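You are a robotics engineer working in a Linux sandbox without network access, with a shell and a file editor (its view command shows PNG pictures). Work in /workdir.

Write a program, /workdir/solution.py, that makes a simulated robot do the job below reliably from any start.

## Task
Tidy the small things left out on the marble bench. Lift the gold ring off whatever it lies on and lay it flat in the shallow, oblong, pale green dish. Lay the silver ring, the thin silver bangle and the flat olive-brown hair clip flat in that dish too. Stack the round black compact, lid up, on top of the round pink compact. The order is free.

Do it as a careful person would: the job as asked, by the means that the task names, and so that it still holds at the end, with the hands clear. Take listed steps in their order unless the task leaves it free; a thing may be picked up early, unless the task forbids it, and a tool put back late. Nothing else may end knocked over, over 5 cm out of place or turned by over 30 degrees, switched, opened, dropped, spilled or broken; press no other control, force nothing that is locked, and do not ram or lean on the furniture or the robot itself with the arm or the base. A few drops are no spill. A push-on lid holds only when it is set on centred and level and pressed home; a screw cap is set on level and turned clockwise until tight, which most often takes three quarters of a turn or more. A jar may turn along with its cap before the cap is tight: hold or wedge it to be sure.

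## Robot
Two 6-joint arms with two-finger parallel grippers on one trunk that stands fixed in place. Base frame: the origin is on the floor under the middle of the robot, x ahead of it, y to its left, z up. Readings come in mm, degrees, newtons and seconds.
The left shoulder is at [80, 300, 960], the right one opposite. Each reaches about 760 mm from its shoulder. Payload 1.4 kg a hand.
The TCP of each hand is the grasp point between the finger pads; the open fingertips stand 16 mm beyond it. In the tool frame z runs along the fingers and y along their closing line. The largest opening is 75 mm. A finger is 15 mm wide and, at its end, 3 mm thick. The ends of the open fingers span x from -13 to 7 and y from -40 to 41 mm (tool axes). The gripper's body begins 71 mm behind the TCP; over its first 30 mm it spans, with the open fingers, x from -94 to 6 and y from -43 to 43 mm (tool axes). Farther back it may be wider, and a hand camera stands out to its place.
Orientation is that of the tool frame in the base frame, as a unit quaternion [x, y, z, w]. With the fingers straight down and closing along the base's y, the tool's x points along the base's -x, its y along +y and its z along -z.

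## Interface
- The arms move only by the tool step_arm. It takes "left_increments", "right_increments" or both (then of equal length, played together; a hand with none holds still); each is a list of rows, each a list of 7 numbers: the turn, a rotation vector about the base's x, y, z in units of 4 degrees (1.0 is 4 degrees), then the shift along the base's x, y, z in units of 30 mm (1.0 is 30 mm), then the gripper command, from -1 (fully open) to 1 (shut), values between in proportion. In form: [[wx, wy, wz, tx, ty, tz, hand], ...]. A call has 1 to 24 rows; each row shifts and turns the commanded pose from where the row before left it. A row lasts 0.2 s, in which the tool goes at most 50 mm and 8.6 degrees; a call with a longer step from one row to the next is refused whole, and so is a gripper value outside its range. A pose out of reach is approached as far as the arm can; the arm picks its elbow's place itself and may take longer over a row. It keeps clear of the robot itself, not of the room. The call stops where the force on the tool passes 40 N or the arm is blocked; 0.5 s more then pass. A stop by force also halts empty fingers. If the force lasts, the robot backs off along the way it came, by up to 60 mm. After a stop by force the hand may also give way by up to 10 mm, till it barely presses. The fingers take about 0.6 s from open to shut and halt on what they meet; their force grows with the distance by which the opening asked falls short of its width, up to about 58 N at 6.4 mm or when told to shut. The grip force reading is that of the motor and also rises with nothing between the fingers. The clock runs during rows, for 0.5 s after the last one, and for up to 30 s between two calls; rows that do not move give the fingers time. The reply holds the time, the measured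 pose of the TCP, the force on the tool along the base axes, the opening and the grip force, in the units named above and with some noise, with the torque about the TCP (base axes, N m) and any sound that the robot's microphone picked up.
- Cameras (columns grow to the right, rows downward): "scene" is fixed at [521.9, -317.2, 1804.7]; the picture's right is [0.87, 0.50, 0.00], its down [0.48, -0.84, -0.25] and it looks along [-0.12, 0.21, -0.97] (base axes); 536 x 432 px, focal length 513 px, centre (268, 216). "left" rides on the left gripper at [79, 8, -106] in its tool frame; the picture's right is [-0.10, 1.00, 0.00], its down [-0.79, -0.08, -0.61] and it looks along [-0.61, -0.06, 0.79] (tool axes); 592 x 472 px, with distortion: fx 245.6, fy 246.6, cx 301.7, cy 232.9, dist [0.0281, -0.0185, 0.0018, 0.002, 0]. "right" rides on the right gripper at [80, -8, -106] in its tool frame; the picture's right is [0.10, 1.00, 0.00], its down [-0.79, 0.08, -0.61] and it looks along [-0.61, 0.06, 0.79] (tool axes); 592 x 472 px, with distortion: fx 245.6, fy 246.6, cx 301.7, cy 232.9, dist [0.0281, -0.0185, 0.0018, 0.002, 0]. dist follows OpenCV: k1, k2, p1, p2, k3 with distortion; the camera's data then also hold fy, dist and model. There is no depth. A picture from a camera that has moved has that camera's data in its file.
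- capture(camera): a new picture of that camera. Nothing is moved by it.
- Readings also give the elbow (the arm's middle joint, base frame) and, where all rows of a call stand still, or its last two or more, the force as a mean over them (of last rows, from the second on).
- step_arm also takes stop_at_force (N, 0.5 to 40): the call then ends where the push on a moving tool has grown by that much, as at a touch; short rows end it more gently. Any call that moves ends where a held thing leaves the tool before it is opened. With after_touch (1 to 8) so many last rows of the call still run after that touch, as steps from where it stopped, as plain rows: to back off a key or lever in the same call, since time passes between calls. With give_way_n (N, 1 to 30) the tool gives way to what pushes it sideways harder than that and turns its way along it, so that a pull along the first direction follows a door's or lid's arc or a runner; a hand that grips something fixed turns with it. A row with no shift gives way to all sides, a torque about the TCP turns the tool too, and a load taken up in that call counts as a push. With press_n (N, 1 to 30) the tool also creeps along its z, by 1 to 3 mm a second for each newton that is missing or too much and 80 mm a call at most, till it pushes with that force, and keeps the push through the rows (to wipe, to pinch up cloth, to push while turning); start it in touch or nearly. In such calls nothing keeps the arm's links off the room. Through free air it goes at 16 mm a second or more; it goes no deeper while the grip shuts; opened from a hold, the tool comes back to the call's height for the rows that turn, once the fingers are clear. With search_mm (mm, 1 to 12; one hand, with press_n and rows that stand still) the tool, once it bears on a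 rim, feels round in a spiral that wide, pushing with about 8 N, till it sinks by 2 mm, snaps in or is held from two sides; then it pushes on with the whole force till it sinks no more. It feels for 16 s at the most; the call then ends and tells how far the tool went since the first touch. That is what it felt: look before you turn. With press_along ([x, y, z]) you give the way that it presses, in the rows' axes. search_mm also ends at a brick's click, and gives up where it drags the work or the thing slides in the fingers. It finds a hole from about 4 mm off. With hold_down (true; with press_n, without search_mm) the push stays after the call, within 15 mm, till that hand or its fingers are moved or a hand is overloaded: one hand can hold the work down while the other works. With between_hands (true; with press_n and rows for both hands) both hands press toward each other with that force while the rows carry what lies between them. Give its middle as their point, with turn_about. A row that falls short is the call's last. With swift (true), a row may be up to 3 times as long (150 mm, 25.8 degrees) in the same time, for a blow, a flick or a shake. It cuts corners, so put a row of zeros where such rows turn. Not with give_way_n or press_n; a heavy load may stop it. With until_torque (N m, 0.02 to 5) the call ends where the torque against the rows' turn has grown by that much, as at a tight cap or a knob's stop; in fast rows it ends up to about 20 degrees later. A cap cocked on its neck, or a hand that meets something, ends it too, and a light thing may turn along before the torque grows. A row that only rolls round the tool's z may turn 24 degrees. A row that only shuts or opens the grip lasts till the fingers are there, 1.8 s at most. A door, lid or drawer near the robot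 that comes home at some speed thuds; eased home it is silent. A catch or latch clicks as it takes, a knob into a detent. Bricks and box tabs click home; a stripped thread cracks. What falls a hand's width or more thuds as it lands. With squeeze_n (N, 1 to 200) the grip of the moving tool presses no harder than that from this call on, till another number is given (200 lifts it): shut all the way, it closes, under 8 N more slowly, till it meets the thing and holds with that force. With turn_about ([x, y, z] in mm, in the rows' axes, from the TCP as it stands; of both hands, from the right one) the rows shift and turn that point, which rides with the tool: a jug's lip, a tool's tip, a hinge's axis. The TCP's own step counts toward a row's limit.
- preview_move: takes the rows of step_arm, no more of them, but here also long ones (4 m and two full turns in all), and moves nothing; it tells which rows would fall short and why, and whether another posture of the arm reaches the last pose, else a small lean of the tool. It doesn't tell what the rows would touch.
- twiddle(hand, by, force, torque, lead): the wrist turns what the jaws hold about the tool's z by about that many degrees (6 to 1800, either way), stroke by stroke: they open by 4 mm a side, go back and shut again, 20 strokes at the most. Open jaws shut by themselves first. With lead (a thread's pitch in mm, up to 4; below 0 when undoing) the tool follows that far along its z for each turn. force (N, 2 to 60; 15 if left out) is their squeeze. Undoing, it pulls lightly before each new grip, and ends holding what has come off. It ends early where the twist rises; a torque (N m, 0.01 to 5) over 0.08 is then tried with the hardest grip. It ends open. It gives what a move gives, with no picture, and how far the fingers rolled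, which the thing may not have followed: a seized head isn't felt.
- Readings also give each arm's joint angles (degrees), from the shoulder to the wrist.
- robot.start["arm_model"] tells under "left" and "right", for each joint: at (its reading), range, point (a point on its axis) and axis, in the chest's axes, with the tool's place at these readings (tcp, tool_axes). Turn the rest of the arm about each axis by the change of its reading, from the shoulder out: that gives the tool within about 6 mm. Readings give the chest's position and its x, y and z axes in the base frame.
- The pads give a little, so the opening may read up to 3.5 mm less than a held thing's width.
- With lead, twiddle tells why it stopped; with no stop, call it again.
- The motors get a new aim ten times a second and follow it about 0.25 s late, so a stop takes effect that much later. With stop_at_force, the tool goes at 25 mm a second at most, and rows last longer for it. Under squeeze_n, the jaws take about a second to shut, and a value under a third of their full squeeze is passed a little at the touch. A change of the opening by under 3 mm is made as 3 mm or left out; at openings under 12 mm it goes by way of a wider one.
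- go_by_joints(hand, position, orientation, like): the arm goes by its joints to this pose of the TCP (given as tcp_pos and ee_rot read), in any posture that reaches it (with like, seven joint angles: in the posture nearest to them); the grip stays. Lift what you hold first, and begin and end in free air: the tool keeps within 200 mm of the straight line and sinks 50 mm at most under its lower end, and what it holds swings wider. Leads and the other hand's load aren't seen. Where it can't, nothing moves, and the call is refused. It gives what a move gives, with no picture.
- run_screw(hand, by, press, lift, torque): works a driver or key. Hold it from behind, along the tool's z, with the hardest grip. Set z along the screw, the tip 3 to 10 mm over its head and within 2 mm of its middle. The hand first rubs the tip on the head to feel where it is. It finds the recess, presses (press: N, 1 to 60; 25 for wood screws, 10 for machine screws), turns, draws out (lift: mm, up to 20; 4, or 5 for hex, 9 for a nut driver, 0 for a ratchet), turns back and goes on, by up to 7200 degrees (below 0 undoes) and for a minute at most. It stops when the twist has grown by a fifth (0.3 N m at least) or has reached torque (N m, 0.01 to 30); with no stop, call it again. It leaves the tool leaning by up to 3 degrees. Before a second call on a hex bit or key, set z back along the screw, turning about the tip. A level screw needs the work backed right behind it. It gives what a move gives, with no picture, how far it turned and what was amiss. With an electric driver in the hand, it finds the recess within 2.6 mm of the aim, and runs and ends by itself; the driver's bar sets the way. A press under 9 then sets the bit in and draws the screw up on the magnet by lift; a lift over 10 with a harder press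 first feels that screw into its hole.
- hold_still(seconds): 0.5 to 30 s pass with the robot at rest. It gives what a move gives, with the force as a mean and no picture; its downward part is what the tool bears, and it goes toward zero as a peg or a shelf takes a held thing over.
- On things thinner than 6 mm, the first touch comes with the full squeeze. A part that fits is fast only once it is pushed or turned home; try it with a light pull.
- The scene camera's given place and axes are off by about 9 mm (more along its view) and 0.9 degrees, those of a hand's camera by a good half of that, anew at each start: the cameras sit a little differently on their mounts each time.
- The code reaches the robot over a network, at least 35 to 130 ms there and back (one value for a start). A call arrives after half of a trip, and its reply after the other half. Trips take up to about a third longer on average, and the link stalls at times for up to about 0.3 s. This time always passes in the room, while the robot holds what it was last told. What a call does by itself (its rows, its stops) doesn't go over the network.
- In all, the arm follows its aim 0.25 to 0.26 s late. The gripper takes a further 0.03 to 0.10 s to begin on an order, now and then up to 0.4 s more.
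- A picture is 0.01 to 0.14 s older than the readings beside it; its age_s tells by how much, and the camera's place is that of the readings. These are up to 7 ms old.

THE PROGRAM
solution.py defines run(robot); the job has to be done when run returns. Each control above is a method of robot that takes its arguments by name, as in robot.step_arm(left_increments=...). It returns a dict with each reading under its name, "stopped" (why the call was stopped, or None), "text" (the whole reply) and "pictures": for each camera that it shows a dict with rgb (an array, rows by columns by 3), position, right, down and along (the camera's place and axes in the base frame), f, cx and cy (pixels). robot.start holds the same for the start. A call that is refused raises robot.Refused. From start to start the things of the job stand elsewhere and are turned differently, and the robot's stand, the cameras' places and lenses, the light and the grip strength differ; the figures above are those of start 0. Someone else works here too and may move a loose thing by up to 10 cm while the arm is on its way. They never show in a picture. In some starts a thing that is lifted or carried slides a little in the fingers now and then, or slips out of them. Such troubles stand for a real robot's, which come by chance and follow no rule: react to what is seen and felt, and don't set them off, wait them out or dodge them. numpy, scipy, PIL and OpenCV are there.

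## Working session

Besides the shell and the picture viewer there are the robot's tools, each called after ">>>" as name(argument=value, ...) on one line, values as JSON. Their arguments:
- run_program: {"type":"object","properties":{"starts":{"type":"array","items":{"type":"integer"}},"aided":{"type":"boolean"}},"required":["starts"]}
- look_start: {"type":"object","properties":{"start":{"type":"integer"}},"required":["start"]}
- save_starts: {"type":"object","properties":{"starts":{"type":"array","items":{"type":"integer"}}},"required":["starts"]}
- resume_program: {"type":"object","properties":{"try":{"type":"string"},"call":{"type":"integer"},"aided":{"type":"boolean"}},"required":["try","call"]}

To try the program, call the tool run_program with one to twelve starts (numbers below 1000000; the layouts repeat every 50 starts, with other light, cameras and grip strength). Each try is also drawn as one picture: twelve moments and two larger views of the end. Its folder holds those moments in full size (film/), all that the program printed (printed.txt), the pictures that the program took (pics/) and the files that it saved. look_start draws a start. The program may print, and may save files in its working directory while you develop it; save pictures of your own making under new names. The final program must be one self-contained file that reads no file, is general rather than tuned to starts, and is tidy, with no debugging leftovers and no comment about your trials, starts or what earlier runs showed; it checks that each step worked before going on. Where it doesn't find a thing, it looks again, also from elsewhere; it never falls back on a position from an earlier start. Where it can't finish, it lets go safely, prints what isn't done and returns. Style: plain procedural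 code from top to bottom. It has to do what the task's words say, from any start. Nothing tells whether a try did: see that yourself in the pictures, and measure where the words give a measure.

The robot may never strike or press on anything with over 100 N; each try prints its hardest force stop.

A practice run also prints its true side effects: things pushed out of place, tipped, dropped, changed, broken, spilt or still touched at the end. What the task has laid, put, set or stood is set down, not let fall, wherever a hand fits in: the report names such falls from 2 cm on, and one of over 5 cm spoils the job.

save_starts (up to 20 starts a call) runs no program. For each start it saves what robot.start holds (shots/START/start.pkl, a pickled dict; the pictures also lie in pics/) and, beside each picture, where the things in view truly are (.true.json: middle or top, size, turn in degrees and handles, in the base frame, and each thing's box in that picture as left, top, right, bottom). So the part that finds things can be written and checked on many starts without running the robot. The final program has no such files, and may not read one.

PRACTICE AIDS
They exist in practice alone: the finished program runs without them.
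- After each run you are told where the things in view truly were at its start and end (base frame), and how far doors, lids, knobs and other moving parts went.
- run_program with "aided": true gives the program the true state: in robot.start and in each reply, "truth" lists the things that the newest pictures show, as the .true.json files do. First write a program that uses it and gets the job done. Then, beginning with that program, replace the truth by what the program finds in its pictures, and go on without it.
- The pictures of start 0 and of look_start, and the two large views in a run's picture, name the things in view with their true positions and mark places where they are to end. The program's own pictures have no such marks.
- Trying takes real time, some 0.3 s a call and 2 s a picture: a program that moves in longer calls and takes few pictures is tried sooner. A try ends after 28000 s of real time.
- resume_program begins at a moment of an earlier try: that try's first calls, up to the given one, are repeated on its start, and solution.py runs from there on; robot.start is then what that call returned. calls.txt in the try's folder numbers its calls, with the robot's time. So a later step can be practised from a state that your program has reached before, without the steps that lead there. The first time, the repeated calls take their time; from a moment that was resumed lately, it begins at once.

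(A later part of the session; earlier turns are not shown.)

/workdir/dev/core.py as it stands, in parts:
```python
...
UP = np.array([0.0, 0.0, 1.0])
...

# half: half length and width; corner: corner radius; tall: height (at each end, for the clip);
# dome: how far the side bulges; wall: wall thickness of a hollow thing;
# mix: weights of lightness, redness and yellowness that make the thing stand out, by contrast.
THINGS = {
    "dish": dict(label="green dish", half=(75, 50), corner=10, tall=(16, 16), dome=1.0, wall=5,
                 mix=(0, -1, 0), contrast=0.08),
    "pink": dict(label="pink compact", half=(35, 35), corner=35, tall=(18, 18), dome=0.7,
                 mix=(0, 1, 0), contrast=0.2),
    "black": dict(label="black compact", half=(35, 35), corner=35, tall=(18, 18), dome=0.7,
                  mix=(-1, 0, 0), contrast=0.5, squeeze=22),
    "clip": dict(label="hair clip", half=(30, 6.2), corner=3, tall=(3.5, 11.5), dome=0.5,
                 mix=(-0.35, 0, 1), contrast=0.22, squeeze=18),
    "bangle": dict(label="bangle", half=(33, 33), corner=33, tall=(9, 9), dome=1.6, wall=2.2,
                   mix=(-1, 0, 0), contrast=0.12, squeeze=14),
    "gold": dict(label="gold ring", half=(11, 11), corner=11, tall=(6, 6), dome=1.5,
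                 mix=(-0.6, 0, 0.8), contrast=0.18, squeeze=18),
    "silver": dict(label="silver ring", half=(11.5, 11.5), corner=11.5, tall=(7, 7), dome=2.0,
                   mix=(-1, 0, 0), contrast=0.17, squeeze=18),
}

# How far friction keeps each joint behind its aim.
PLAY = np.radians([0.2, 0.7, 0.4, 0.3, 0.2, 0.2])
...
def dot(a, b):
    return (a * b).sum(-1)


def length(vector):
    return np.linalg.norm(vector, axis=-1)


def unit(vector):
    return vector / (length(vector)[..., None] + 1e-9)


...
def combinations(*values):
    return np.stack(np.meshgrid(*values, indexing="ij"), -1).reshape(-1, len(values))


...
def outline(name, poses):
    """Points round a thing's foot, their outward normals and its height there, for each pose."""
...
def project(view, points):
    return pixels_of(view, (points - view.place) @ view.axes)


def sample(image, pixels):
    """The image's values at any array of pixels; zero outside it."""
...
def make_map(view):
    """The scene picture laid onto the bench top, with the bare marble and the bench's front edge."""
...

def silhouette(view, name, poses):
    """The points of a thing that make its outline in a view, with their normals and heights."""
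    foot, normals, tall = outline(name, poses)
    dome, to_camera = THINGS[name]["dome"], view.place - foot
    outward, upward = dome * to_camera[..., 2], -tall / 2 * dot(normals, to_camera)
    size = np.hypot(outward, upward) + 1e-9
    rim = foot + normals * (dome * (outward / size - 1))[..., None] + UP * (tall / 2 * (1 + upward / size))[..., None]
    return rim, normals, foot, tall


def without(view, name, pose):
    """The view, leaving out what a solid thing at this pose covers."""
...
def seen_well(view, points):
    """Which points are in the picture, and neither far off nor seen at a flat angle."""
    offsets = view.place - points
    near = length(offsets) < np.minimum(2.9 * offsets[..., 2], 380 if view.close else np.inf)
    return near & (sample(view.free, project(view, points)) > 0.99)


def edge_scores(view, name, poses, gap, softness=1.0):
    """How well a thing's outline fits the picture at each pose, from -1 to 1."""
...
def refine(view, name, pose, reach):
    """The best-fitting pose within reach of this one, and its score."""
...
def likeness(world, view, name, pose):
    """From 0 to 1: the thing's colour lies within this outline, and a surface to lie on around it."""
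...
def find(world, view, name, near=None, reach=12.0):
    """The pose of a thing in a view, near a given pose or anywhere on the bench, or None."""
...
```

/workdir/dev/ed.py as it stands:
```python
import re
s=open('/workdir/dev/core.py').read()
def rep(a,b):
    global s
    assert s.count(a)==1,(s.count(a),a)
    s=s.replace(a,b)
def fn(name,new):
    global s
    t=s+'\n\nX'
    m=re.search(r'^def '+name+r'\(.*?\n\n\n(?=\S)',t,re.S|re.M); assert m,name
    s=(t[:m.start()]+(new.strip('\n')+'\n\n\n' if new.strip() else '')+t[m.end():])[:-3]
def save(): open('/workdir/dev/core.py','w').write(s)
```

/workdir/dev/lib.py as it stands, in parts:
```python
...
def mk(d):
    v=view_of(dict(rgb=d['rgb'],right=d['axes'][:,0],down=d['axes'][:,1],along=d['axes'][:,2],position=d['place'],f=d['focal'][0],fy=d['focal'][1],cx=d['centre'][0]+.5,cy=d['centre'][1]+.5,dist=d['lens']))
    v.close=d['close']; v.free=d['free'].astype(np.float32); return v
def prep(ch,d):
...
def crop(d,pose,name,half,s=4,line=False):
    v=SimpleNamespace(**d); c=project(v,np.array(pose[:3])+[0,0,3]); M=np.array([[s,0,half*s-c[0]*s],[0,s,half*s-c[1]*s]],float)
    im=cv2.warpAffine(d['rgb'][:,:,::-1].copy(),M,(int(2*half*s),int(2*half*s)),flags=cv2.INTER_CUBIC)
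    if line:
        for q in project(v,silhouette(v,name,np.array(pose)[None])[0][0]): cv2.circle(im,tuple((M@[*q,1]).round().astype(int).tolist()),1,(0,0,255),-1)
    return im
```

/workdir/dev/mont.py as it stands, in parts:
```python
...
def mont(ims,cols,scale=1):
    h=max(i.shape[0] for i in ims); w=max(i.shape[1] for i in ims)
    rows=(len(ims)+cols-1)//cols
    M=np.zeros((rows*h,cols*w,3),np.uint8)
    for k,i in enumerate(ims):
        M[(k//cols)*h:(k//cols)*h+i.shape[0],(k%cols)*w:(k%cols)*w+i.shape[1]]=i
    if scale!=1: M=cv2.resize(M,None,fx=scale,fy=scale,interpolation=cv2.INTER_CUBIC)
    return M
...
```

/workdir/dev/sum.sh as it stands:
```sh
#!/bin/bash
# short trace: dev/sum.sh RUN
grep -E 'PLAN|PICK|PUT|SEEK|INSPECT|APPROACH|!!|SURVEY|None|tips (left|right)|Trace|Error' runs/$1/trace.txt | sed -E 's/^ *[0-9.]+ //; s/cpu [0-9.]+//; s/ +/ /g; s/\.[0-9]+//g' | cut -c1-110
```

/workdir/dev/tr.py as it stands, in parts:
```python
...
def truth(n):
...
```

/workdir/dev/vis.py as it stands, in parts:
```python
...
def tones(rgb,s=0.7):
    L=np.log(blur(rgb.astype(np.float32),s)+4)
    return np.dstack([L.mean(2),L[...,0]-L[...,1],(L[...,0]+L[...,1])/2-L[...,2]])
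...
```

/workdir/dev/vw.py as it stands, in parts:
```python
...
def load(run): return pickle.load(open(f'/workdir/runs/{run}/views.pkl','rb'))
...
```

>>> run_program(starts=[1,4], aided=true)

```text
start 1: the program ran to its end; ended at 401 s after 262 calls; force stops 0; side effects: none; picture: runs/013_start1/film.png
truly, at the start (base frame, mm): gold ring middle [450.0, -20.0, 871.0], turned -90.0 degrees; jewellery dish top [565.0, -80.0, 854.0], turned -90.0 degrees; silver ring middle [497.0, -194.0, 853.0], turned -50.0 degrees; bangle middle [522.0, -302.0, 854.0], turned -133.0 degrees; hair clip middle [561.0, 102.0, 854.0], turned 117.0 degrees; powder compact middle [533.0, 221.0, 855.0], turned -145.0 degrees; powder compact middle [450.0, -20.0, 855.0], turned -90.0 degrees; compact lid middle [450.0, -20.0, 865.0], turned to -0.0 degrees (shut 0.0, open 115.0); compact lid middle [533.0, 221.0, 865.0], turned to -0.0 degrees (shut 0.0, open 115.0); hair clip jaw middle [560.0, 104.0, 857.0], turned to -0.0 degrees (shut 0.0, open 28.0); jewellery dish middle [565.0, -80.0, 858.0], turned -90.0 degrees
truly, at the end (base frame, mm): gold ring middle [592.0, -63.0, 857.0], turned -75.0 degrees; jewellery dish top [567.0, -81.0, 854.0], turned -91.0 degrees; silver ring middle [556.0, -103.0, 857.0], turned -44.0 degrees; bangle middle [562.0, -100.0, 858.0], turned -99.0 degrees; hair clip middle [566.0, -30.0, 858.0], turned 164.0 degrees; Sunday lid middle [497.0, 546.0, 876.0], turned to -0.0 degrees (shut 0.0, open 120.0); Saturday lid middle [497.0, 581.0, 876.0], turned to -0.0 degrees (shut 0.0, open 120.0); Friday lid middle [497.0, 615.0, 876.0], turned to -0.0 degrees (shut 0.0, open 120.0); Thursday lid middle [497.0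, 650.0, 876.0], turned to -0.0 degrees (shut 0.0, open 120.0); weekly pill organiser middle [500.0, 650.0, 862.0], turned -90.0 degrees
truly, parts that move: compact lid turns from 0 (shut) to 115 (open) degrees: -0 at the start, -0 to -0 on the way, -0 at the end; compact lid turns from 0 (shut) to 115 (open) degrees: -0 at the start, -0 to -0 on the way, -0 at the end; hair clip jaw turns from 0 (shut) to 28 (open) degrees: -0 at the start, -0 to -0 on the way, -0 at the end; compact lid turns from 0 (shut) to 115 (open) degrees: -0 at the start, -0 to -0 on the way, -0 at the end; Sunday lid turns from 0 (shut) to 120 (open) degrees: -0 at the start, -0 to -0 on the way, -0 at the end; Saturday lid turns from 0 (shut) to 120 (open) degrees: -0 at the start, -0 to -0 on the way, -0 at the end; Friday lid turns from 0 (shut) to 120 (open) degrees: -0 at the start, -0 to -0 on the way, -0 at the end; Thursday lid turns from 0 (shut) to 120 (open) degrees: -0 at the start, -0 to -0 on the way, -0 at the end
Not done: black compact

start 4: the program ran to its end; ended at 321 s after 200 calls; force stops 0; side effects: none; picture: runs/013_start4/film.png
truly, at the start (base frame, mm): gold ring middle [550.0, 30.0, 871.0], turned -90.0 degrees; jewellery dish top [665.0, -30.0, 854.0], turned -90.0 degrees; silver ring middle [581.0, -123.0, 853.0], turned 44.0 degrees; bangle middle [531.0, -220.0, 854.0], turned 86.0 degrees; hair clip middle [519.0, 107.0, 854.0], turned 151.0 degrees; powder compact middle [657.0, 204.0, 855.0], turned 128.0 degrees; powder compact middle [550.0, 30.0, 855.0], turned -90.0 degrees; hair clip jaw middle [517.0, 108.0, 857.0], turned to -0.0 degrees (shut 0.0, open 28.0); compact lid middle [550.0, 30.0, 865.0], turned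 to -0.0 degrees (shut 0.0, open 115.0); compact lid middle [657.0, 204.0, 865.0], turned to -0.0 degrees (shut 0.0, open 115.0)
truly, at the end (base frame, mm): gold ring middle [646.0, -7.0, 857.0], turned -106.0 degrees; jewellery dish top [665.0, -30.0, 854.0], turned -90.0 degrees; silver ring middle [661.0, -53.0, 857.0], turned 48.0 degrees; bangle middle [666.0, -54.0, 858.0], turned 96.0 degrees; hair clip middle [678.0, 5.0, 858.0], turned 148.0 degrees; powder compact middle [549.0, 29.0, 873.0], turned 105.0 degrees; powder compact middle [550.0, 30.0, 855.0], turned -90.0 degrees
truly, parts that move: hair clip jaw turns from 0 (shut) to 28 (open) degrees: -0 at the start, -0 to -0 on the way, -0 at the end; compact lid turns from 0 (shut) to 115 (open) degrees: -0 at the start, -0 to -0 on the way, -0 at the end; compact lid turns from 0 (shut) to 115 (open) degrees: -0 at the start, -0 to -0 on the way, -0 at the end; compact lid turns from 0 (shut) to 115 (open) degrees: -0 at the start, -0 to -0 on the way, -0 at the end; Sunday lid turns from 0 (shut) to 120 (open) degrees: -0 at the start, -0 to -0 on the way, -0 at the end; Saturday lid turns from 0 (shut) to 120 (open) degrees: -0 at the start, -0 to -0 on the way, -0 at the end; hand wash bottle pump slides from 0 (shut) to 12 (open) mm: -0 at the start, -0 to -0 on the way, -0 at the end; body care cupboard door turns from 0 (shut) to 95 (open) degrees: 0 at the start, 0 to 0 on the way, 0 at the end
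All five things are in their places.
```

```bash
cd /workdir; bash dev/sum.sh 013_start1; echo; grep -v '  find' runs/013_start4/trace.txt | sed -E 's/^ *[0-9.]+ //; s/ +/ /g; s/cpu.*//; s/miss //' | sed -n 8,75p | cut -c1-100
```

```text
c3 SURVEY done: [] missing [] 
c9 tips left [16 -3 3]
c16 tips right [4 2 19]
c16 PLAN bangle right cost 3 lean 33 w 66 in 0 pick 2 place [553 -87 854 41d] h 41 
c31 PICK bangle True 64 z 31
c46 PUT bangle True
c48 PLAN clip left cost 10 lean 43 w 12 in 0 pick 297 place [548 -21 854 -195d] h -15 
c63 PICK clip True 12 z 35
c84 PUT clip True
c86 PLAN silver right cost 1 lean 28 w 23 in 0 pick 16 place [547 -85 854 24d] h 24 
c103 PICK silver True 21 z 33
c119 PUT silver True
c121 PLAN gold right cost 9 lean 43 w 22 in 0 pick 38 place [581 -45 854 56d] h 56 
c134 PICK gold True 21 z 34
c150 PUT gold True
c152 PLAN black left cost 0 lean 28 w 70 in 0 pick -8 place [441 -5 868 -39d] h -39 
c168 PICK black True 68 z 35
c172 find pink v26 None near [441 -5 850 0d]
c172 find pink v26 None ALL
c184 PUT black True
c186 find pink v27 None ALL
c189 SEEK pink [443 -4 850 0d]
c189 PLAN black left cost 0 lean 28 w 70 in 0 pick -8 place [443 -4 868 -39d] h -39 
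c203 PICK black True 68 z 32
c216 PUT black True
c218 find pink v32 None near [443 -6 850 0d]
c218 find pink v32 None ALL
c218 find black v32 None near [443 -7 868 -39d]
c218 find black v32 None ALL
c221 find pink v33 None ALL
c223 SURVEY done: ['bangle', 'clip', 'silver', 'gold'] missing [] 
c223 SEEK pink [714 138 850 0d]
c223 PLAN black right cost 34 lean 43 w 70 in 0 pick 37 place [438 164 850 51d] h 51 RELAY 
c226 find black v35 None near [446 -10 850 0d]
c226 APPROACH failed black
c229 SEEK black [452 1 850 0d]
c229 PLAN black right cost 34 lean 43 w 70 in 0 pick 38 place [438 164 850 51d] h 51 RELAY 
c232 find black v37 None near [452 1 850 0d]
c232 APPROACH failed black
c235 SEEK black [453 1 850 0d]
c235 PLAN black right cost 34 lean 43 w 70 in 0 pick 37 place [438 164 850 51d] h 51 RELAY 
c238 find black v39 None near [453 1 850 0d]
c238 APPROACH failed black
c241 SEEK black [453 1 850 0d]
c241 PLAN black right cost 34 lean 43 w 70 in 0 pick 37 place [438 164 850 51d] h 51 RELAY 
c244 find black v41 None near [453 1 850 0d]
c244 APPROACH failed black
c247 SEEK black [452 1 850 0d]
c247 PLAN black right cost 34 lean 43 w 70 in 0 pick 37 place [438 164 850 51d] h 51 RELAY 
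c250 find black v43 None near [452 1 850 0d]
c250 APPROACH failed black
c257 find pink v45 None near [714 138 850 0d]
c257 find pink v45 None ALL
c257 INSPECT done: ['bangle', 'clip', 'silver', 'gold'] missing ['pink', 'black']
c260 find pink v46 None ALL
c262 find black v47 None ALL
c262 SURVEY done: ['bangle', 'clip', 'silver', 'gold'] missing ['black'] 
c262 SEEK pink [714 138 850 0d]

c13 look 3 r fit 0.94 n 1 tips [577.9 -290.6 962.4] roll -0.8 scale 0.001 
c14 go z 130.0 elb 52 fwd 23.0 side -1.4 up 0.5 F [-7.3, -3.4, -4.3]
c16 look 4 r fit 0.94 n 2 tips [546.8 -109.5 978.6] roll -0.6 scale 0.003 
c16 tips right [6.3 1.8 -2.7]
c16 PLAN bangle right cost 23.88 lean 46 w 66 in 0.00 pick 8 place [689.7 -64.7 854.0 20d] h 20 
c17 go z 70.0 elb 111 fwd -1.2 side 3.2 up -0.9 F [4.3, 0.8, 0.7]
c19 look 5 r fit 0.89 n 3 tips [549.2 -236.2 918.5] roll -0.0 scale 0.005 
c20 go z 21.0 elb 118 fwd 1.0 side -1.3 up 0.9 F [0.2, -0.8, 2.4]
c22 look 6 r fit 0.80 n 4 tips [545.9 -234.5 871.0] roll 0.4 scale 0.000 
c23 go z 16.0 elb 117 fwd 1.0 side 0.3 up 0.5 F [-4.3, -0.4, 1.0]
c24 go z 7.0 elb 117 fwd -0.9 side 1.1 up -1.1 F [-0.2, 0.2, 1.5]
c25 go z 3.7 elb 118 fwd -0.2 side -1.4 up 0.0 F [0.0, -1.1, 3.8]
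c26 go z 0.1 elb 118 fwd 0.3 side 0.2 up -1.9 F [-2.1, -0.6, 2.7]
c27 go z -1.5 elb 118 fwd -0.2 side 0.3 up -3.1 F [-4.3, -1.6, 5.6]
c28 touch 2.11 fwd -0.3 side 1.1 [-3.8, 0.3, 2.1]
c29 opening 0.00 -> 62.40 8.30
c30 go z 36.1 elb 114 fwd 0.8 side -0.2 up 2.7 F [0.3, 0.4, -2.1]
c30 PICK bangle True 62.40 z 33.38
c30 T[527, -222, 885] y82 tilt0
c31 go z 36.1 elb 88 fwd 0.7 side -0.6 up -1.6 F [-5.8, -2.3, -1.1]
c32 go z 36.1 elb 40 fwd -3.1 side -0.7 up -1.3 F [-10.2, -4.3, -2.2]
c32 carry True w 62.40 T[666, -49, 892] y95 tilt0
c34 look 7 r fit 0.93 n 5 tips [696.1 -62.1 890.0] roll -0.1 scale 0.005 
c35 go z 32.1 elb 46 fwd 2.2 side 0.9 up 5.7 F [12.2, 5.9, 1.9]
c36 go z 32.1 elb 45 fwd 0.3 side -2.2 up -3.7 F [-0.7, -0.3, -0.6]
c37 go z 32.1 elb 46 fwd 0.8 side 1.6 up 3.9 F [-0.6, 0.3, 1.2]
c38 go z 32.1 elb 45 fwd -0.8 side -1.1 up -3.3 F [-3.6, -1.4, 0.2]
c39 go z 26.4 elb 46 fwd -0.2 side 1.1 up 1.8 F [1.0, 1.1, 2.1]
c40 go z 15.6 elb 48 fwd 1.6 side 0.5 up 4.2 F [-4.1, -2.4, -1.1]
c41 go z 7.9 elb 49 fwd -1.3 side -1.6 up -3.0 F [4.4, 1.3, 1.4]
c42 go z 7.4 elb 49 fwd -0.2 side 1.2 up -0.7 F [2.3, 0.8, 1.9]
c43 go z 4.6 elb 50 fwd -1.9 side -1.3 up -1.5 F [-4.9, -2.2, 1.3]
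c44 go z 2.6 elb 51 fwd -3.2 side 1.4 up -3.9 F [8.9, 4.3, 2.5]
c45 touch 0.57 fwd -3.0 side 1.3 [1.5, 1.3, 0.4]
c46 opening 73.00 -> 73.40 0.00
c47 go z 32.6 elb 45 fwd 2.5 side 0.3 up -8.5 F [-11.6, -4.6, -2.3]
c48 go z 86.1 elb 55 fwd 9.0 side -1.1 up 10.6 F [8.8, 3.6, 1.2]
c48 PUT bangle True
c48 T[664, -50, 858] y95 tilt0
c50 look 8 r fit 0.92 n 6 tips [663.4 -75.8 924.4] roll 0.0 scale 0.005 
c50 PLAN clip left cost 20.29 lean 49 w 12.40 in 16 pick 330 place [689.7 -5.6 854.0 -206d] h -26 
c51 go z 90.0 elb 52 fwd -0.9 side 0.6 up -4.0 F [1.2, 0.6, -2.7]
c54 go z 70.0 elb 109 fwd -1.4 side 1.2 up 1.5 F [-4.6, 1.7, -1.2]
c56 look 9 l fit 0.92 n 3 tips [535.4 98.6 918.0] roll -0.3 scale -0.002 
c57 go z 21.0 elb 118 fwd 1.8 side 0.1 up -0.3 F [-0.5, -0.8, 1.6]
c59 look 10 l fit 0.83 n 4 tips [529.5 102.8 870.6] roll 0.0 scale -0.003 
c59 APPROACH failed clip
c60 go z 52.0 elb 114 fwd -2.3 side -0.5 up -0.8 F [0.3, 0.5, -2.9]
c61 go z 70.0 elb 112 fwd 0.1 side -0.4 up -0.4 F [-0.9, 0.7, -2.2]
c62 go z 125.0 elb 61 fwd 0.5 side 2.6 up -0.2 F [-6.3, 3.7, -3.3]
c64 look 11 l fit 0.91 n 5 tips [512.5 106.9 975.2] roll -0.1 scale -0.002 
c64 SEEK clip [546.4 94.9 850.0 150d]
c64 PLAN clip left cost 19.05 lean 49 w 12.40 in 16 pick 330 place [689.7 -5.6 854.0 -206d] h -26 
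c65 go z 70.0 elb 111 fwd 0.8 side -0.1 up 0.2 F [7.9, -2.9, -0.2]
c67 look 12 l fit 0.92 n 6 tips [530.0 101.6 918.8] roll -0.1 scale -0.004 
c68 go z 21.0 elb 116 fwd -2.6 side -1.2 up 0.0 F [1.2, -0.6, 2.2]
c70 look 13 l fit 0.82 n 7 tips [534.7 103.5 871.3] roll 0.2 scale -0.004 
c71 go z 16.0 elb 122 fwd 0.3 side -0.4 up -0.7 F [6.2, -2.3, -1.6]
c72 go z 7.7 elb 123 fwd 0.9 side 2.4 up 1.6 F [1.3, 1.1, 3.1]
c73 go z 2.7 elb 123 fwd 2.0 side -0.6 up 1.4 F [-4.1, 0.5, 1.4]
c74 go z -2.3 elb 123 fwd -1.3 side 0.9 up -3.3 F [-1.5, 1.1, 2.7]
c75 touch 1.46 fwd -1.2 side 0.8 [0.5, 0.7, 1.4]
c76 opening 0.00 -> 11.90 19.10
c77 go z 35.5 elb 119 fwd -1.3 side -0.1 up -1.3 F [1.3, 0.2, -2.7]
c77 PICK clip True 11.90 z 36.72
c77 T[520, 106, 889] y150 tilt0
c78 go z 37.5 elb 93 fwd 0.7 side -0.8 up -0.1 F [-5.1, 3.1, 0.1]
c79 go z 37.5 elb 51 fwd -1.0 side 0.4 up -1.8 F [-12.7, 7.9, -1.5]
```

```bash
cd /workdir; cat > dev/ds.py <<'E'
# labelled views: python3 dev/ds.py RUN... -> v/ds/RUN.pkl  (list of dicts with 'true' poses in the map frame)
from lib import *; from tr import truth
import os; os.makedirs('/workdir/v/ds',exist_ok=True)
KEY=dict(dish='jewellery dish',clip='hair clip',bangle='bangle',gold='gold ring',silver='silver ring')
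HALF=dict(dish=8,clip=4.4,bangle=4.4,gold=3,silver=3.4,pink=5.4,black=5.4)
def build(run):
    D=load(run); n=int(run.split('start')[1]); T0=truth(n%50); V=D['views']
    d0=V[0]; at={a:r for a,_,r in d0['finds'] if r is not None}
    K={**KEY,'pink':'pink','black':'black'}
    ks=[k for k in at if k in('dish','pink','black','clip','bangle')]
    A=np.array([at[k][:2] for k in ks]);B=np.array([T0[K[k]]['centre'][:2] for k in ks],float)
    m,inl=cv2.estimateAffinePartial2D(B,A,ransacReprojThreshold=4); rot=np.arctan2(m[1,0],m[0,0])
    pink=np.array(T0['pink']['centre'],float); out=[]; last={}
    for i,d in enumerate(V):
        if d['truth'] is None: continue
        now={}
        cs=[t for t in d['truth'] if t['name']=='powder compact']
        if len(cs)==2: cs.sort(key=lambda t:length(np.array(t['centre'])-pink)); now['pink'],now['black']=cs; pink=np.array(cs[0]['centre'],float)
        elif cs: now['pink' if length(np.array(cs[0]['centre'])-pink)<12 else 'black']=cs[0]
        for k,name in KEY.items():
            for t in d['truth']:
                if t['name']==name and 'centre' in t: now[k]=t
        true={}
        for k,t in now.items():
            z=t['centre'][2]-HALF[k]
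            for s in (850,854,868):
                if abs(z-s)<1.3: z=s
            true[k]=np.array([*(m@[*t['centre'][:2],1]),z,np.radians(t['yaw'])+rot])
        last={**last,**true}
        out.append({**{k:d[k] for k in('rgb','place','axes','focal','centre','lens','close','free','tag','call')},'true':dict(last),'shown':set(true),'tilt':{k:t.get('tilt',0) for k,t in now.items()},'run':run,'no':i,'tips':d.get('tips'),'width':d.get('width')})
    return d0,out
if __name__=='__main__':
    for run in sys.argv[1:]:
        d0,out=build(run); keep=[]
        for d in out:   # drop repeats
            if not any(length(d['place']-e['place'])<12 and d['tag']==e['tag'] and all(k in e['true'] and length(d['true'][k][:3]-e['true'][k][:3])<8 for k in d['true']) for e in keep): keep.append(d)
        pickle.dump(dict(scene={k:d0[k] for k in('rgb','place','axes','focal','centre','lens','close','free')},views=keep),open(f'/workdir/v/ds/{run}.pkl','wb')); print(run,len(out),len(keep))
E
cat >> dev/lib.py <<'E'
def dataset(pat='*',close=None):
    for f in sorted(glob.glob(f'/workdir/v/ds/{pat}.pkl')):
        P=pickle.load(open(f,'rb')); ch=make_map(mk({**P['scene'],'free':np.ones_like(P['scene']['free'])}))
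        for d in P['views']:
            if close is None or d['close']==close:
                yield SimpleNamespace(chart=ch,at=dict(d['true']),mistaken=[],last_seen={}),d
E
python3 dev/ds.py 009_start1 009_start2 009_start3 009_start4 009_start5 009_start19 013_start1 013_start4
cat > dev/e2.py <<'E'
# near-search check on labelled hand views
from lib import *
names=sys.argv[1].split(','); pat=sys.argv[2] if len(sys.argv)>2 else '*'
rng=np.random.default_rng(0); R={n:[] for n in names}; bad=[]
for w,d in dataset(pat,True):
    v=None
    for n in names:
        if n not in d['shown'] or d['tilt'][n]>6: continue
        p=d['true'][n]
        if p[2] not in (850,854,868): continue
        v=v or prep(w.chart,d)
        if seen_well(v,outline(n,p[None])[0]).mean()<0.6: continue
        r=find(w,v,n,p+[*rng.uniform(-4,4,2),0,0],12)
        vv=without(v,'black',w.at['black']) if n in('pink','dish') and 'black' in w.at else v
        q,s=refine(vv,n,p,3.); lk=likeness(w,vv,n,q)
        if n=='clip':
            q2,s2=refine(vv,n,p+[0,0,0,np.pi],3.)
            if s2>s: q,s,lk=q2,s2,likeness(w,vv,n,q2)
        err=np.nan if r is None else length(r[:2]-p[:2]); R[n].append((s,lk,err,p[2]))
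        if not err<3.5:
            im=crop(d,q if r is None else r,n,max(24,int(1.5*THINGS[n]['half'][0]*246/length(v.place-p[:3]))),1,False); im=cv2.resize(im,(180,180),interpolation=cv2.INTER_CUBIC)
            cv2.putText(im,f"{d['run'][1:3]}_{d['run'][9:]}:{d['no']} {n} e{err:.0f}",(2,12),0,.42,(0,255,255)); cv2.putText(im,f"s{s:.2f} l{lk:.2f}",(2,174),0,.45,(0,255,255)); bad.append(im)
for n,r in R.items():
    r=np.array(r); print(n,len(r),'miss',np.isnan(r[:,2]).sum(),'off',(r[:,2]>3.5).sum(),'err50/90',np.round(np.nanpercentile(r[:,2],[50,90]),1),'score 2/10/50',np.round(np.percentile(r[:,0],[2,10,50]),2),'like 2/10/50',np.round(np.percentile(r[:,1],[2,10,50]),2))
if bad:
    if len(bad)>50: bad=[bad[i] for i in np.linspace(0,len(bad)-1,50).astype(int)]
    cv2.imwrite('v/a.png',mont(bad,min(10,len(bad))))
E
time python3 dev/e2.py dish,pink,black,clip,bangle,gold,silver
```

```text
009_start1 93 41
009_start2 82 37
009_start3 83 41
009_start4 94 41
009_start5 103 35
009_start19 56 44
013_start1 48 35
013_start4 30 28
dish 119 miss 5 off 41 err50/90 [3.  4.5] score 2/10/50 [-0.01  0.59  0.83] like 2/10/50 [0.02 1.   1.  ]
pink 117 miss 6 off 0 err50/90 [0.8 1.6] score 2/10/50 [0.5  0.68 0.92] like 2/10/50 [0.08 0.88 1.  ]
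black 76 miss 1 off 9 err50/90 [1.4 3.6] score 2/10/50 [0.44 0.59 0.84] like 2/10/50 [0.83 1.   1.  ]
clip 119 miss 14 off 24 err50/90 [1.3 5.9] score 2/10/50 [0.11 0.65 0.93] like 2/10/50 [0.   0.33 1.  ]
bangle 132 miss 15 off 32 err50/90 [2.6 4.5] score 2/10/50 [-0.06  0.21  0.55] like 2/10/50 [0.56 1.   1.  ]
gold 120 miss 7 off 0 err50/90 [0.7 1.6] score 2/10/50 [0.02 0.8  1.  ] like 2/10/50 [0.31 1.   1.  ]
silver 108 miss 5 off 10 err50/90 [0.8 2.4] score 2/10/50 [0.14 0.48 0.78] like 2/10/50 [0.08 0.66 1.  ]
real	0m30.110s
user	0m29.722s
sys	0m0.194s
```

View /workdir/v/a.png

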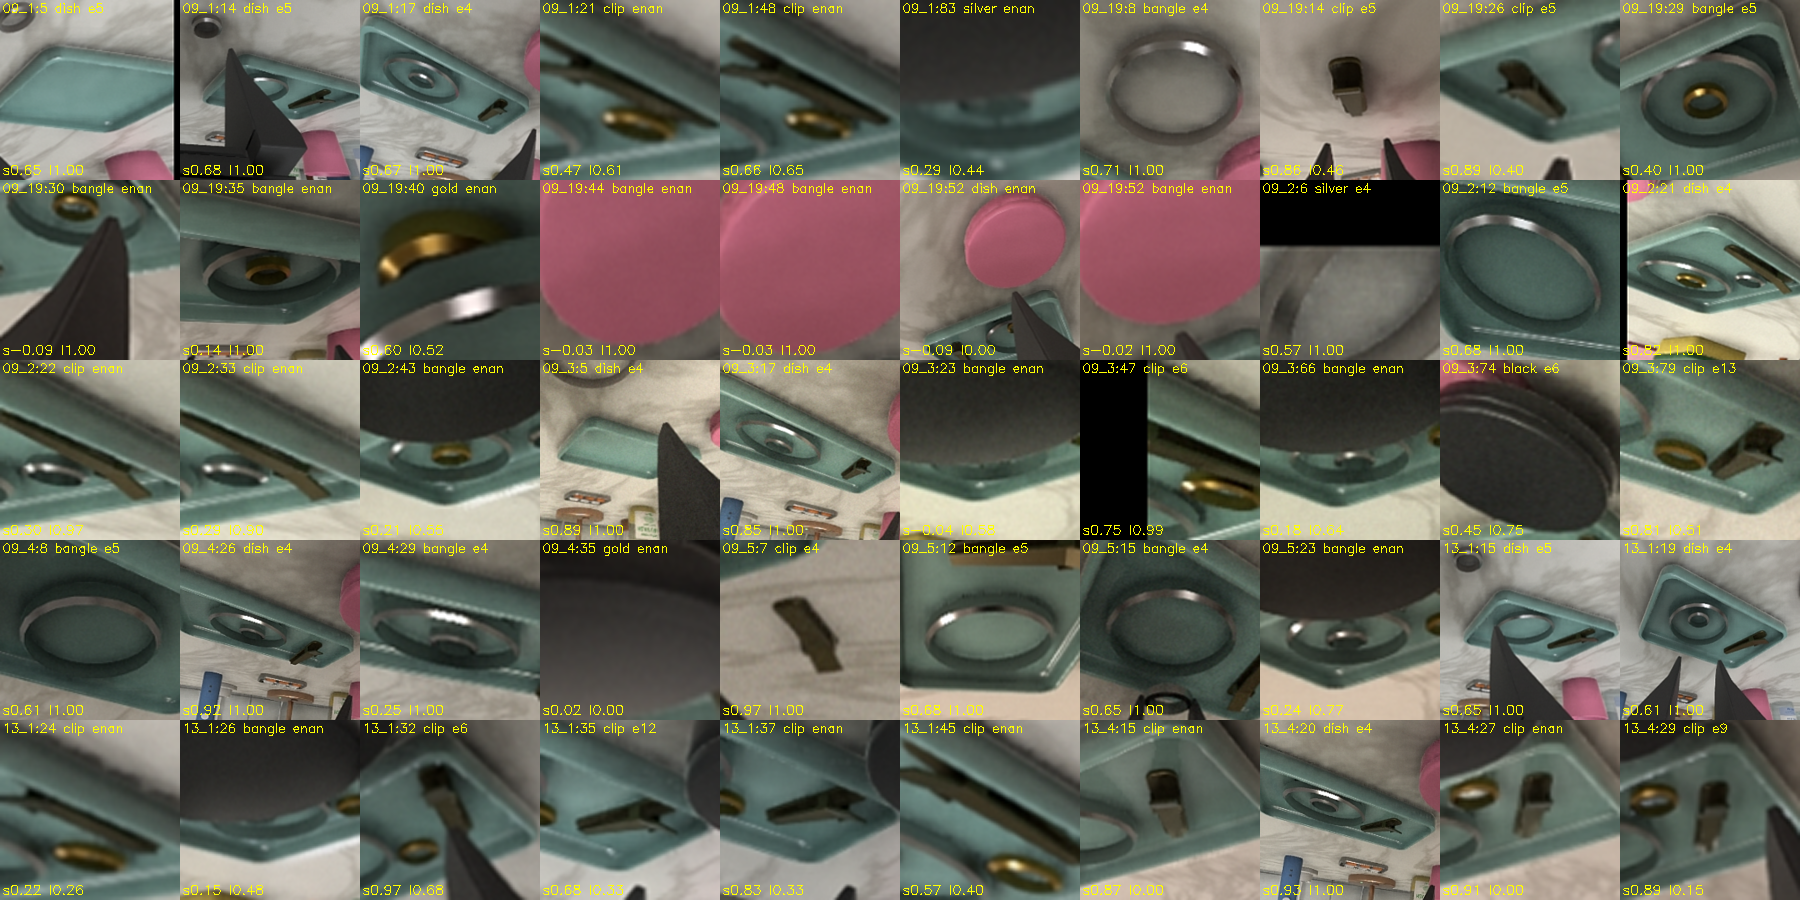

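```bash
cd /workdir; cat > dev/q.py <<'E'
from lib import *
ims=[]
want=[('009_start19',8,'bangle'),('009_start2',12,'bangle'),('009_start5',12,'bangle'),('009_start1',6,'bangle'),('013_start4',6,'bangle'),
('013_start1',15,'dish'),('013_start1',19,'dish'),('013_start4',7,'dish'),('013_start1',32,'pink'),('013_start1',26,'pink'),
('013_start4',10,'clip'),('009_start19',14,'clip'),('013_start1',35,'clip'),('013_start1',14,'silver'),('013_start1',18,'gold')]
for run,no,n in want:
    for w,d in dataset(run,True):
        if d['no']==no:
            p=d['true'][n]; half=1.35*THINGS[n]['half'][0]*246/length(d['place']-p[:3])+8
            ims.append(cv2.resize(cv2.convertScaleAbs(crop(d,p,n,half,170/half,True),alpha=1.3),(340,340)))
cv2.imwrite('v/a.png',mont(ims,5))
E
python3 dev/q.py
```

```text
(no output)
```

View /workdir/v/a.png

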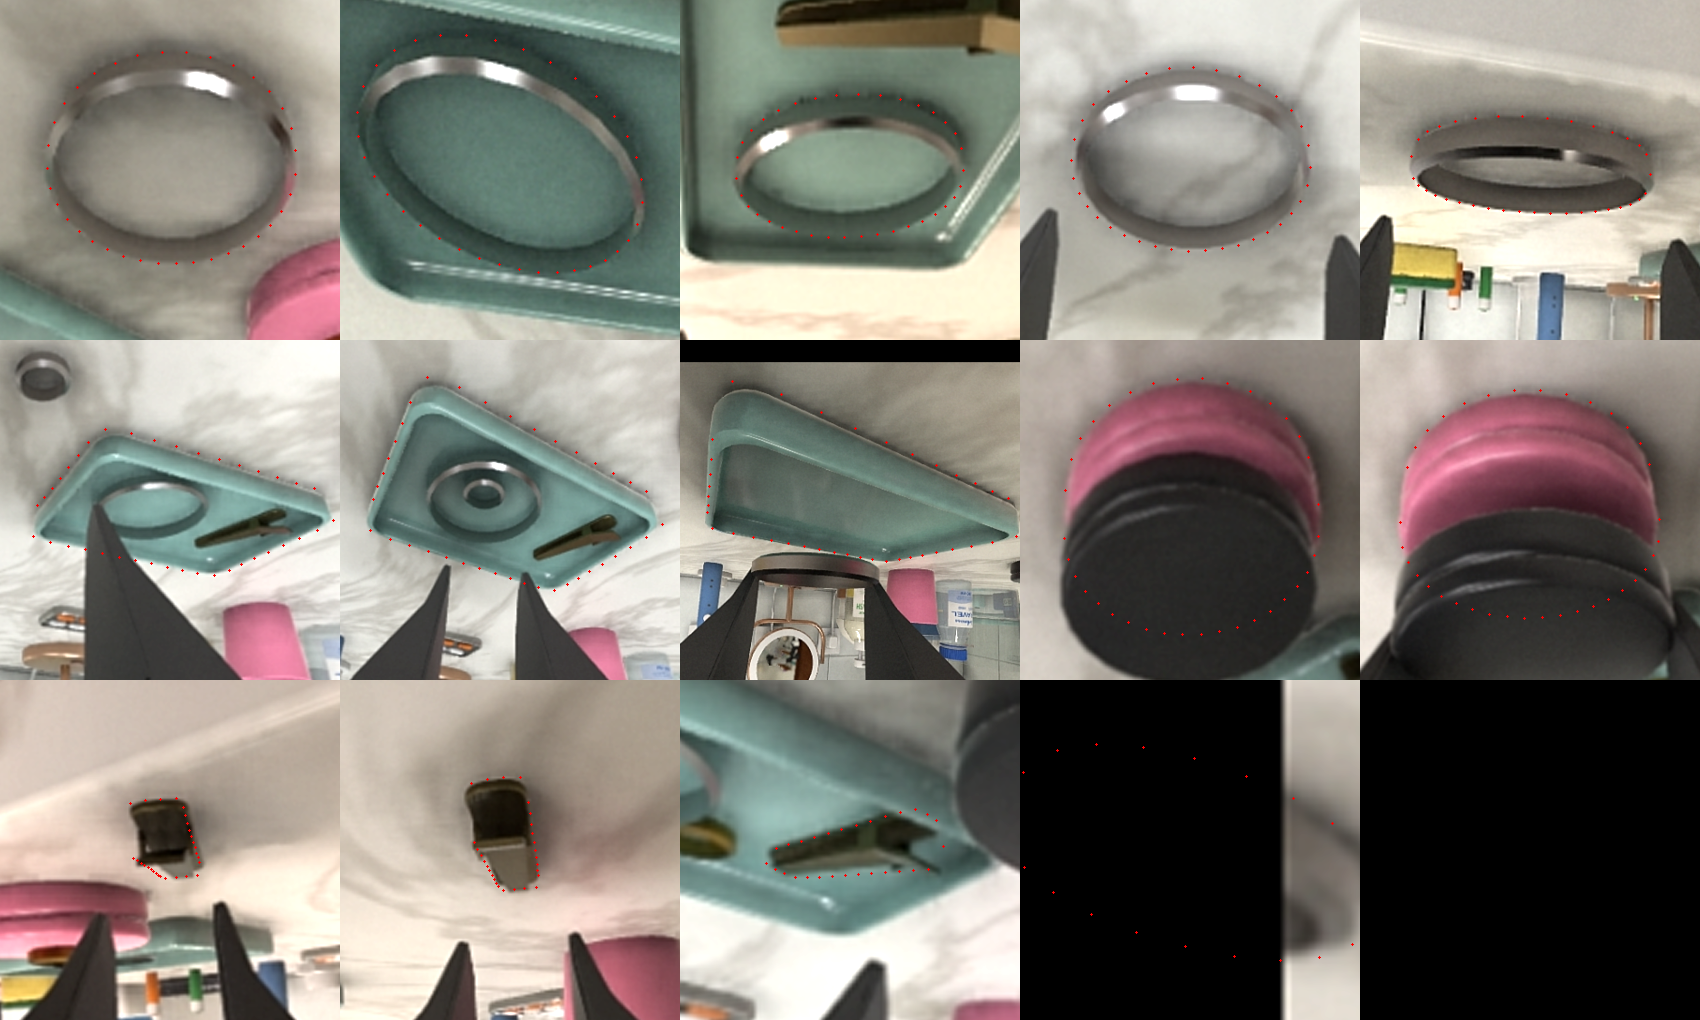

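```bash
cd /workdir/dev; cat > p.py <<'E'
import ed
from ed import *
a=ed.s.index('# half: half length'); b=ed.s.index('# How far friction')
ed.s=ed.s[:a]+'''# half: half length and width; corner: corner radius; tall: height (at each end, for the clip);
# side: corners of its side's profile, as inset and share of the height; wall: thickness, if it is hollow;
# mix: weights of lightness, redness and yellowness that make the thing stand out, by contrast.
COMPACT = dict(half=(35, 35), corner=35, tall=(18, 18), side=((1.5, 0), (0.3, 0.75), (2.5, 1)))
BAND = ((1, 0), (0.3, 0.5), (1, 1))
THINGS = {
    "dish": dict(label="green dish", half=(75, 50), corner=10, tall=(16, 16), side=((1, 0), (0, 0.8), (2, 1)),
                 wall=5, mix=(0, -1, 0), contrast=0.08),
    "pink": dict(COMPACT, label="pink compact", mix=(0, 1, 0), contrast=0.2),
    "black": dict(COMPACT, label="black compact", mix=(-1, 0, 0), contrast=0.5, squeeze=22),
    "clip": dict(label="hair clip", half=(30, 6.2), corner=3, tall=(3.5, 11.5), side=((0, 0), (0, 0.5), (0, 1)),
                 mix=(-0.35, 0, 1), contrast=0.22, squeeze=18),
    "bangle": dict(label="bangle", half=(33, 33), corner=33, tall=(9, 9), side=BAND, wall=2.2,
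                   mix=(-1, 0, 0), contrast=0.12, squeeze=14),
    "gold": dict(label="gold ring", half=(11, 11), corner=11, tall=(6, 6), side=BAND,
                 mix=(-0.6, 0, 0.8), contrast=0.18, squeeze=18),
    "silver": dict(label="silver ring", half=(11.5, 11.5), corner=11.5, tall=(7, 7), side=BAND,
                   mix=(-1, 0, 0), contrast=0.17, squeeze=18),
}

'''+ed.s[b:]
fn('silhouette','''
def silhouette(view, name, poses):
    """The points of a thing that make its outline in a view, with its normals, foot and heights."""
    foot, normals, tall = outline(name, poses)
    inset, share = np.array(THINGS[name]["side"], float).T
    to_camera = view.place - foot
    outmost = (inset * to_camera[..., 2:] + share * (tall * dot(normals, to_camera))[..., None]).argmin(-1)
    return foot - normals * inset[outmost, None] + UP * (tall * share[outmost])[..., None], normals, foot, tall
''')
save()
E
python3 p.py; cd ..; cat > dev/e3.py <<'E'
# fit shape parameters
from lib import *
from scipy.optimize import minimize
def cases(n,maxd=270):
    out=[]
    for w,d in dataset('*',True):
        if n not in d['shown'] or d['tilt'][n]>3: continue
        p=d['true'][n]
        if p[2] not in (850,854,868) or length(d['place']-p[:3])>maxd: continue
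        if n not in('black','pink') and d['width']<72 and d['width']>60 and d['tips'][2]<900 and w.at['black'][2] not in (850,868): continue
        v=prep(w.chart,d)
        if n in('pink','dish'): v=without(v,'black',w.at['black'])
        if seen_well(v,outline(n,p[None])[0]).mean()<0.8: continue
        if n=='clip' and refine(v,n,p+[0,0,0,np.pi],1.)[1]>refine(v,n,p,1.)[1]: p=p+[0,0,0,np.pi]
        out.append((v,p,d,w))
    return out
def errs(n,C):
    E=[]
    for v,p,d,w in C:
        q,s=refine(v,n,p+[1,1,0,0],4.); f=unit((p[:3]-v.place)*[1,1,0]); e=q[:3]-p[:3]; E.append((dot(e,f),np.cross(f,e)[2],s))
    E=np.array(E); return 'n%d fwd %.1f+-%.1f side %.1f+-%.1f score %s'%(len(E),np.median(E[:,0]),E[:,0].std(),np.median(E[:,1]),E[:,1].std(),np.round(np.percentile(E[:,2],[2,10,50]),2))
if __name__=='__main__':
  for n in sys.argv[1].split(','):
    C=cases(n); print(n,'before',errs(n,C)); T=THINGS[n]; C2=C[::max(1,len(C)//40)]
    def setp(x):
        T['side']=((x[0],0),(x[1],x[2]),(x[3],1))
        if n=='clip': T['tall']=(x[4],x[5])
    def f(x):
        setp(x); return -np.mean([edge_scores(v,n,p+combinations([-1,0,1],[-1,0,1],[0],[0]),1.2,2.5).max() for v,p,d,w in C2])+1e-3*np.sum((x-x0)**2)
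    s=T['side']; x0=np.array([s[0][0],s[1][0],s[1][1],s[2][0],*(T['tall'] if n=='clip' else ())],float)
    r=minimize(f,x0,method='Powell',options=dict(xtol=.05,ftol=1e-3,maxfev=250)); setp(r.x); print('  ',np.round(r.x,2),errs(n,C))
E
time python3 dev/e3.py dish,pink,black,clip,gold,silver,bangle
```

```text
dish before n53 fwd 2.2+-2.0 side -0.4+-1.3 score [0.45 0.7  0.89]
   [4.01 0.93 0.46 2.19] n53 fwd -0.1+-1.1 side -0.4+-0.7 score [0.78 0.85 0.93]
pink before n47 fwd -0.0+-0.6 side -0.2+-0.8 score [0.73 0.9  0.94]
   [1.07 0.34 0.91 2.54] n47 fwd 0.3+-0.6 side -0.1+-0.8 score [0.74 0.92 0.95]
black before n54 fwd -0.0+-0.8 side -0.3+-0.7 score [0.65 0.87 0.91]
   [1.45 0.97 0.93 3.14] n54 fwd 0.0+-0.8 side -0.2+-0.7 score [0.66 0.87 0.92]
clip before n64 fwd 0.9+-1.5 side -0.0+-1.1 score [0.67 0.74 0.87]
   [ 0.81  0.14  0.28  2.55  2.06 12.67] n64 fwd 0.6+-1.3 side -0.2+-0.8 score [0.78 0.83 0.96]
gold before n58 fwd -0.3+-0.8 side -0.0+-0.6 score [0.62 0.97 1.  ]
   [2.38 0.43 0.24 2.13] n58 fwd -0.3+-0.8 side -0.0+-0.6 score [0.74 1.   1.  ]
silver before n66 fwd -0.3+-0.8 side -0.1+-0.7 score [0.38 0.56 0.83]
   [0.37 1.12 0.5  1.85] n66 fwd 0.2+-0.7 side -0.2+-0.8 score [0.42 0.64 0.86]
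bangle before n80 fwd -2.3+-1.4 side -0.5+-1.2 score [0.18 0.36 0.54]
   [-0.52  0.55  0.28  1.87] n80 fwd -1.6+-1.7 side -0.4+-1.2 score [0.2  0.31 0.51]
real	1m4.704s
user	1m1.248s
sys	0m2.142s
```

```bash
cd /workdir/dev; cat > p.py <<'E'
from ed import *
rep("side=((1.5, 0), (0.3, 0.75), (2.5, 1)))","side=((1.3, 0), (0.5, 0.9), (2.8, 1)))")
rep("BAND = ((1, 0), (0.3, 0.5), (1, 1))","BAND = ((1.2, 0), (0.6, 0.45), (1.9, 1))")
rep("side=((1, 0), (0, 0.8), (2, 1)),","side=((4, 0), (0.7, 0.5), (2, 1)),")
rep("tall=(3.5, 11.5), side=((0, 0), (0, 0.5), (0, 1)),","tall=(2.5, 12.5), side=((0.8, 0), (0, 0.3), (2, 1)),")
save()
E
python3 p.py; cd ..; cat > dev/q.py <<'E'
from e3 import *
np.set_printoptions(linewidth=200,precision=2,suppress=True)
for n,R in (('bangle',32),('silver',10.5)):
  C=cases(n,230); zs=np.arange(-4,15,1.)
  print(n,'z     ',zs[1:]-.5)
  for surf in (850,854):
    for side in (1,-1):
        P=[]
        for v,p,d,w in C:
            if p[2]!=surf: continue
            foot,nm,_=outline(n,p[None]); foot,nm=foot[0],nm[0]
            sel=side*dot(nm,unit((v.place-p[:3])*[1,1,0]))>.6
            pts=(p[:3]+nm[sel]*R)[:,None]+zs[:,None]*UP
            P+=list(sample(v.tones[...,0].copy(),project(v,pts)))
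        P=np.array(P); G=np.diff(P,axis=1)
        print(surf,'near' if side>0 else 'far ','g',G.mean(0)); print('       |g|',np.abs(G).mean(0))
E
python3 dev/q.py
```

```text
bangle z      [-3.5 -2.5 -1.5 -0.5  0.5  1.5  2.5  3.5  4.5  5.5  6.5  7.5  8.5  9.5 10.5 11.5 12.5 13.5]
850 near g [-0.06 -0.07 -0.08 -0.07 -0.04 -0.01  0.02  0.03  0.06  0.1   0.05  0.   -0.01 -0.05 -0.05 -0.02  0.    0.01]
       |g| [0.06 0.07 0.08 0.07 0.06 0.04 0.03 0.04 0.08 0.12 0.08 0.04 0.04 0.1  0.1  0.06 0.04 0.03]
850 far  g [-0.05 -0.09 -0.16 -0.14  0.01  0.05  0.06  0.06  0.04  0.04  0.08  0.17  0.17  0.05  0.01  0.01  0.02  0.02]
       |g| [0.05 0.09 0.16 0.14 0.03 0.05 0.06 0.06 0.04 0.04 0.08 0.17 0.17 0.05 0.02 0.02 0.02 0.02]
854 near g [-0.05 -0.07 -0.08 -0.08 -0.04  0.01 -0.    0.02  0.07  0.14  0.18  0.1   0.01 -0.03 -0.09 -0.08 -0.03 -0.  ]
       |g| [0.07 0.09 0.1  0.1  0.09 0.08 0.06 0.05 0.09 0.16 0.2  0.14 0.06 0.1  0.16 0.11 0.06 0.04]
854 far  g [-0.04 -0.05 -0.12 -0.18 -0.1   0.02  0.06  0.06  0.04  0.03  0.05  0.09  0.12  0.08  0.01 -0.   -0.    0.  ]
       |g| [0.04 0.06 0.12 0.19 0.13 0.06 0.06 0.06 0.06 0.05 0.06 0.1  0.14 0.1  0.06 0.05 0.05 0.06]
silver z      [-3.5 -2.5 -1.5 -0.5  0.5  1.5  2.5  3.5  4.5  5.5  6.5  7.5  8.5  9.5 10.5 11.5 12.5 13.5]
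850 near g [-0.07 -0.08 -0.1  -0.14 -0.14 -0.02  0.03  0.09  0.15  0.05 -0.02 -0.12 -0.16 -0.07 -0.03 -0.01  0.    0.02]
       |g| [0.07 0.08 0.1  0.14 0.14 0.05 0.03 0.09 0.19 0.08 0.04 0.19 0.19 0.08 0.05 0.07 0.08 0.1 ]
850 far  g [-0.04 -0.07 -0.13 -0.11  0.01  0.05  0.06  0.06  0.12  0.28  0.26  0.06  0.01  0.    0.    0.01  0.   -0.  ]
       |g| [0.07 0.09 0.14 0.12 0.04 0.06 0.06 0.06 0.12 0.28 0.26 0.06 0.01 0.01 0.01 0.01 0.01 0.02]
854 near g [-0.04 -0.09 -0.09 -0.06 -0.04 -0.01  0.05  0.15  0.23  0.18  0.04 -0.13 -0.24 -0.17 -0.08 -0.04 -0.02  0.  ]
       |g| [0.1  0.11 0.09 0.09 0.09 0.07 0.06 0.16 0.23 0.19 0.08 0.15 0.24 0.18 0.1  0.07 0.07 0.07]
854 far  g [-0.04 -0.07 -0.11 -0.11 -0.04  0.03  0.05  0.04  0.06  0.13  0.16  0.09 -0.   -0.01 -0.01 -0.03 -0.05 -0.04]
       |g| [0.09 0.1  0.13 0.12 0.1  0.07 0.07 0.05 0.07 0.15 0.18 0.12 0.05 0.04 0.04 0.06 0.07 0.07]
```

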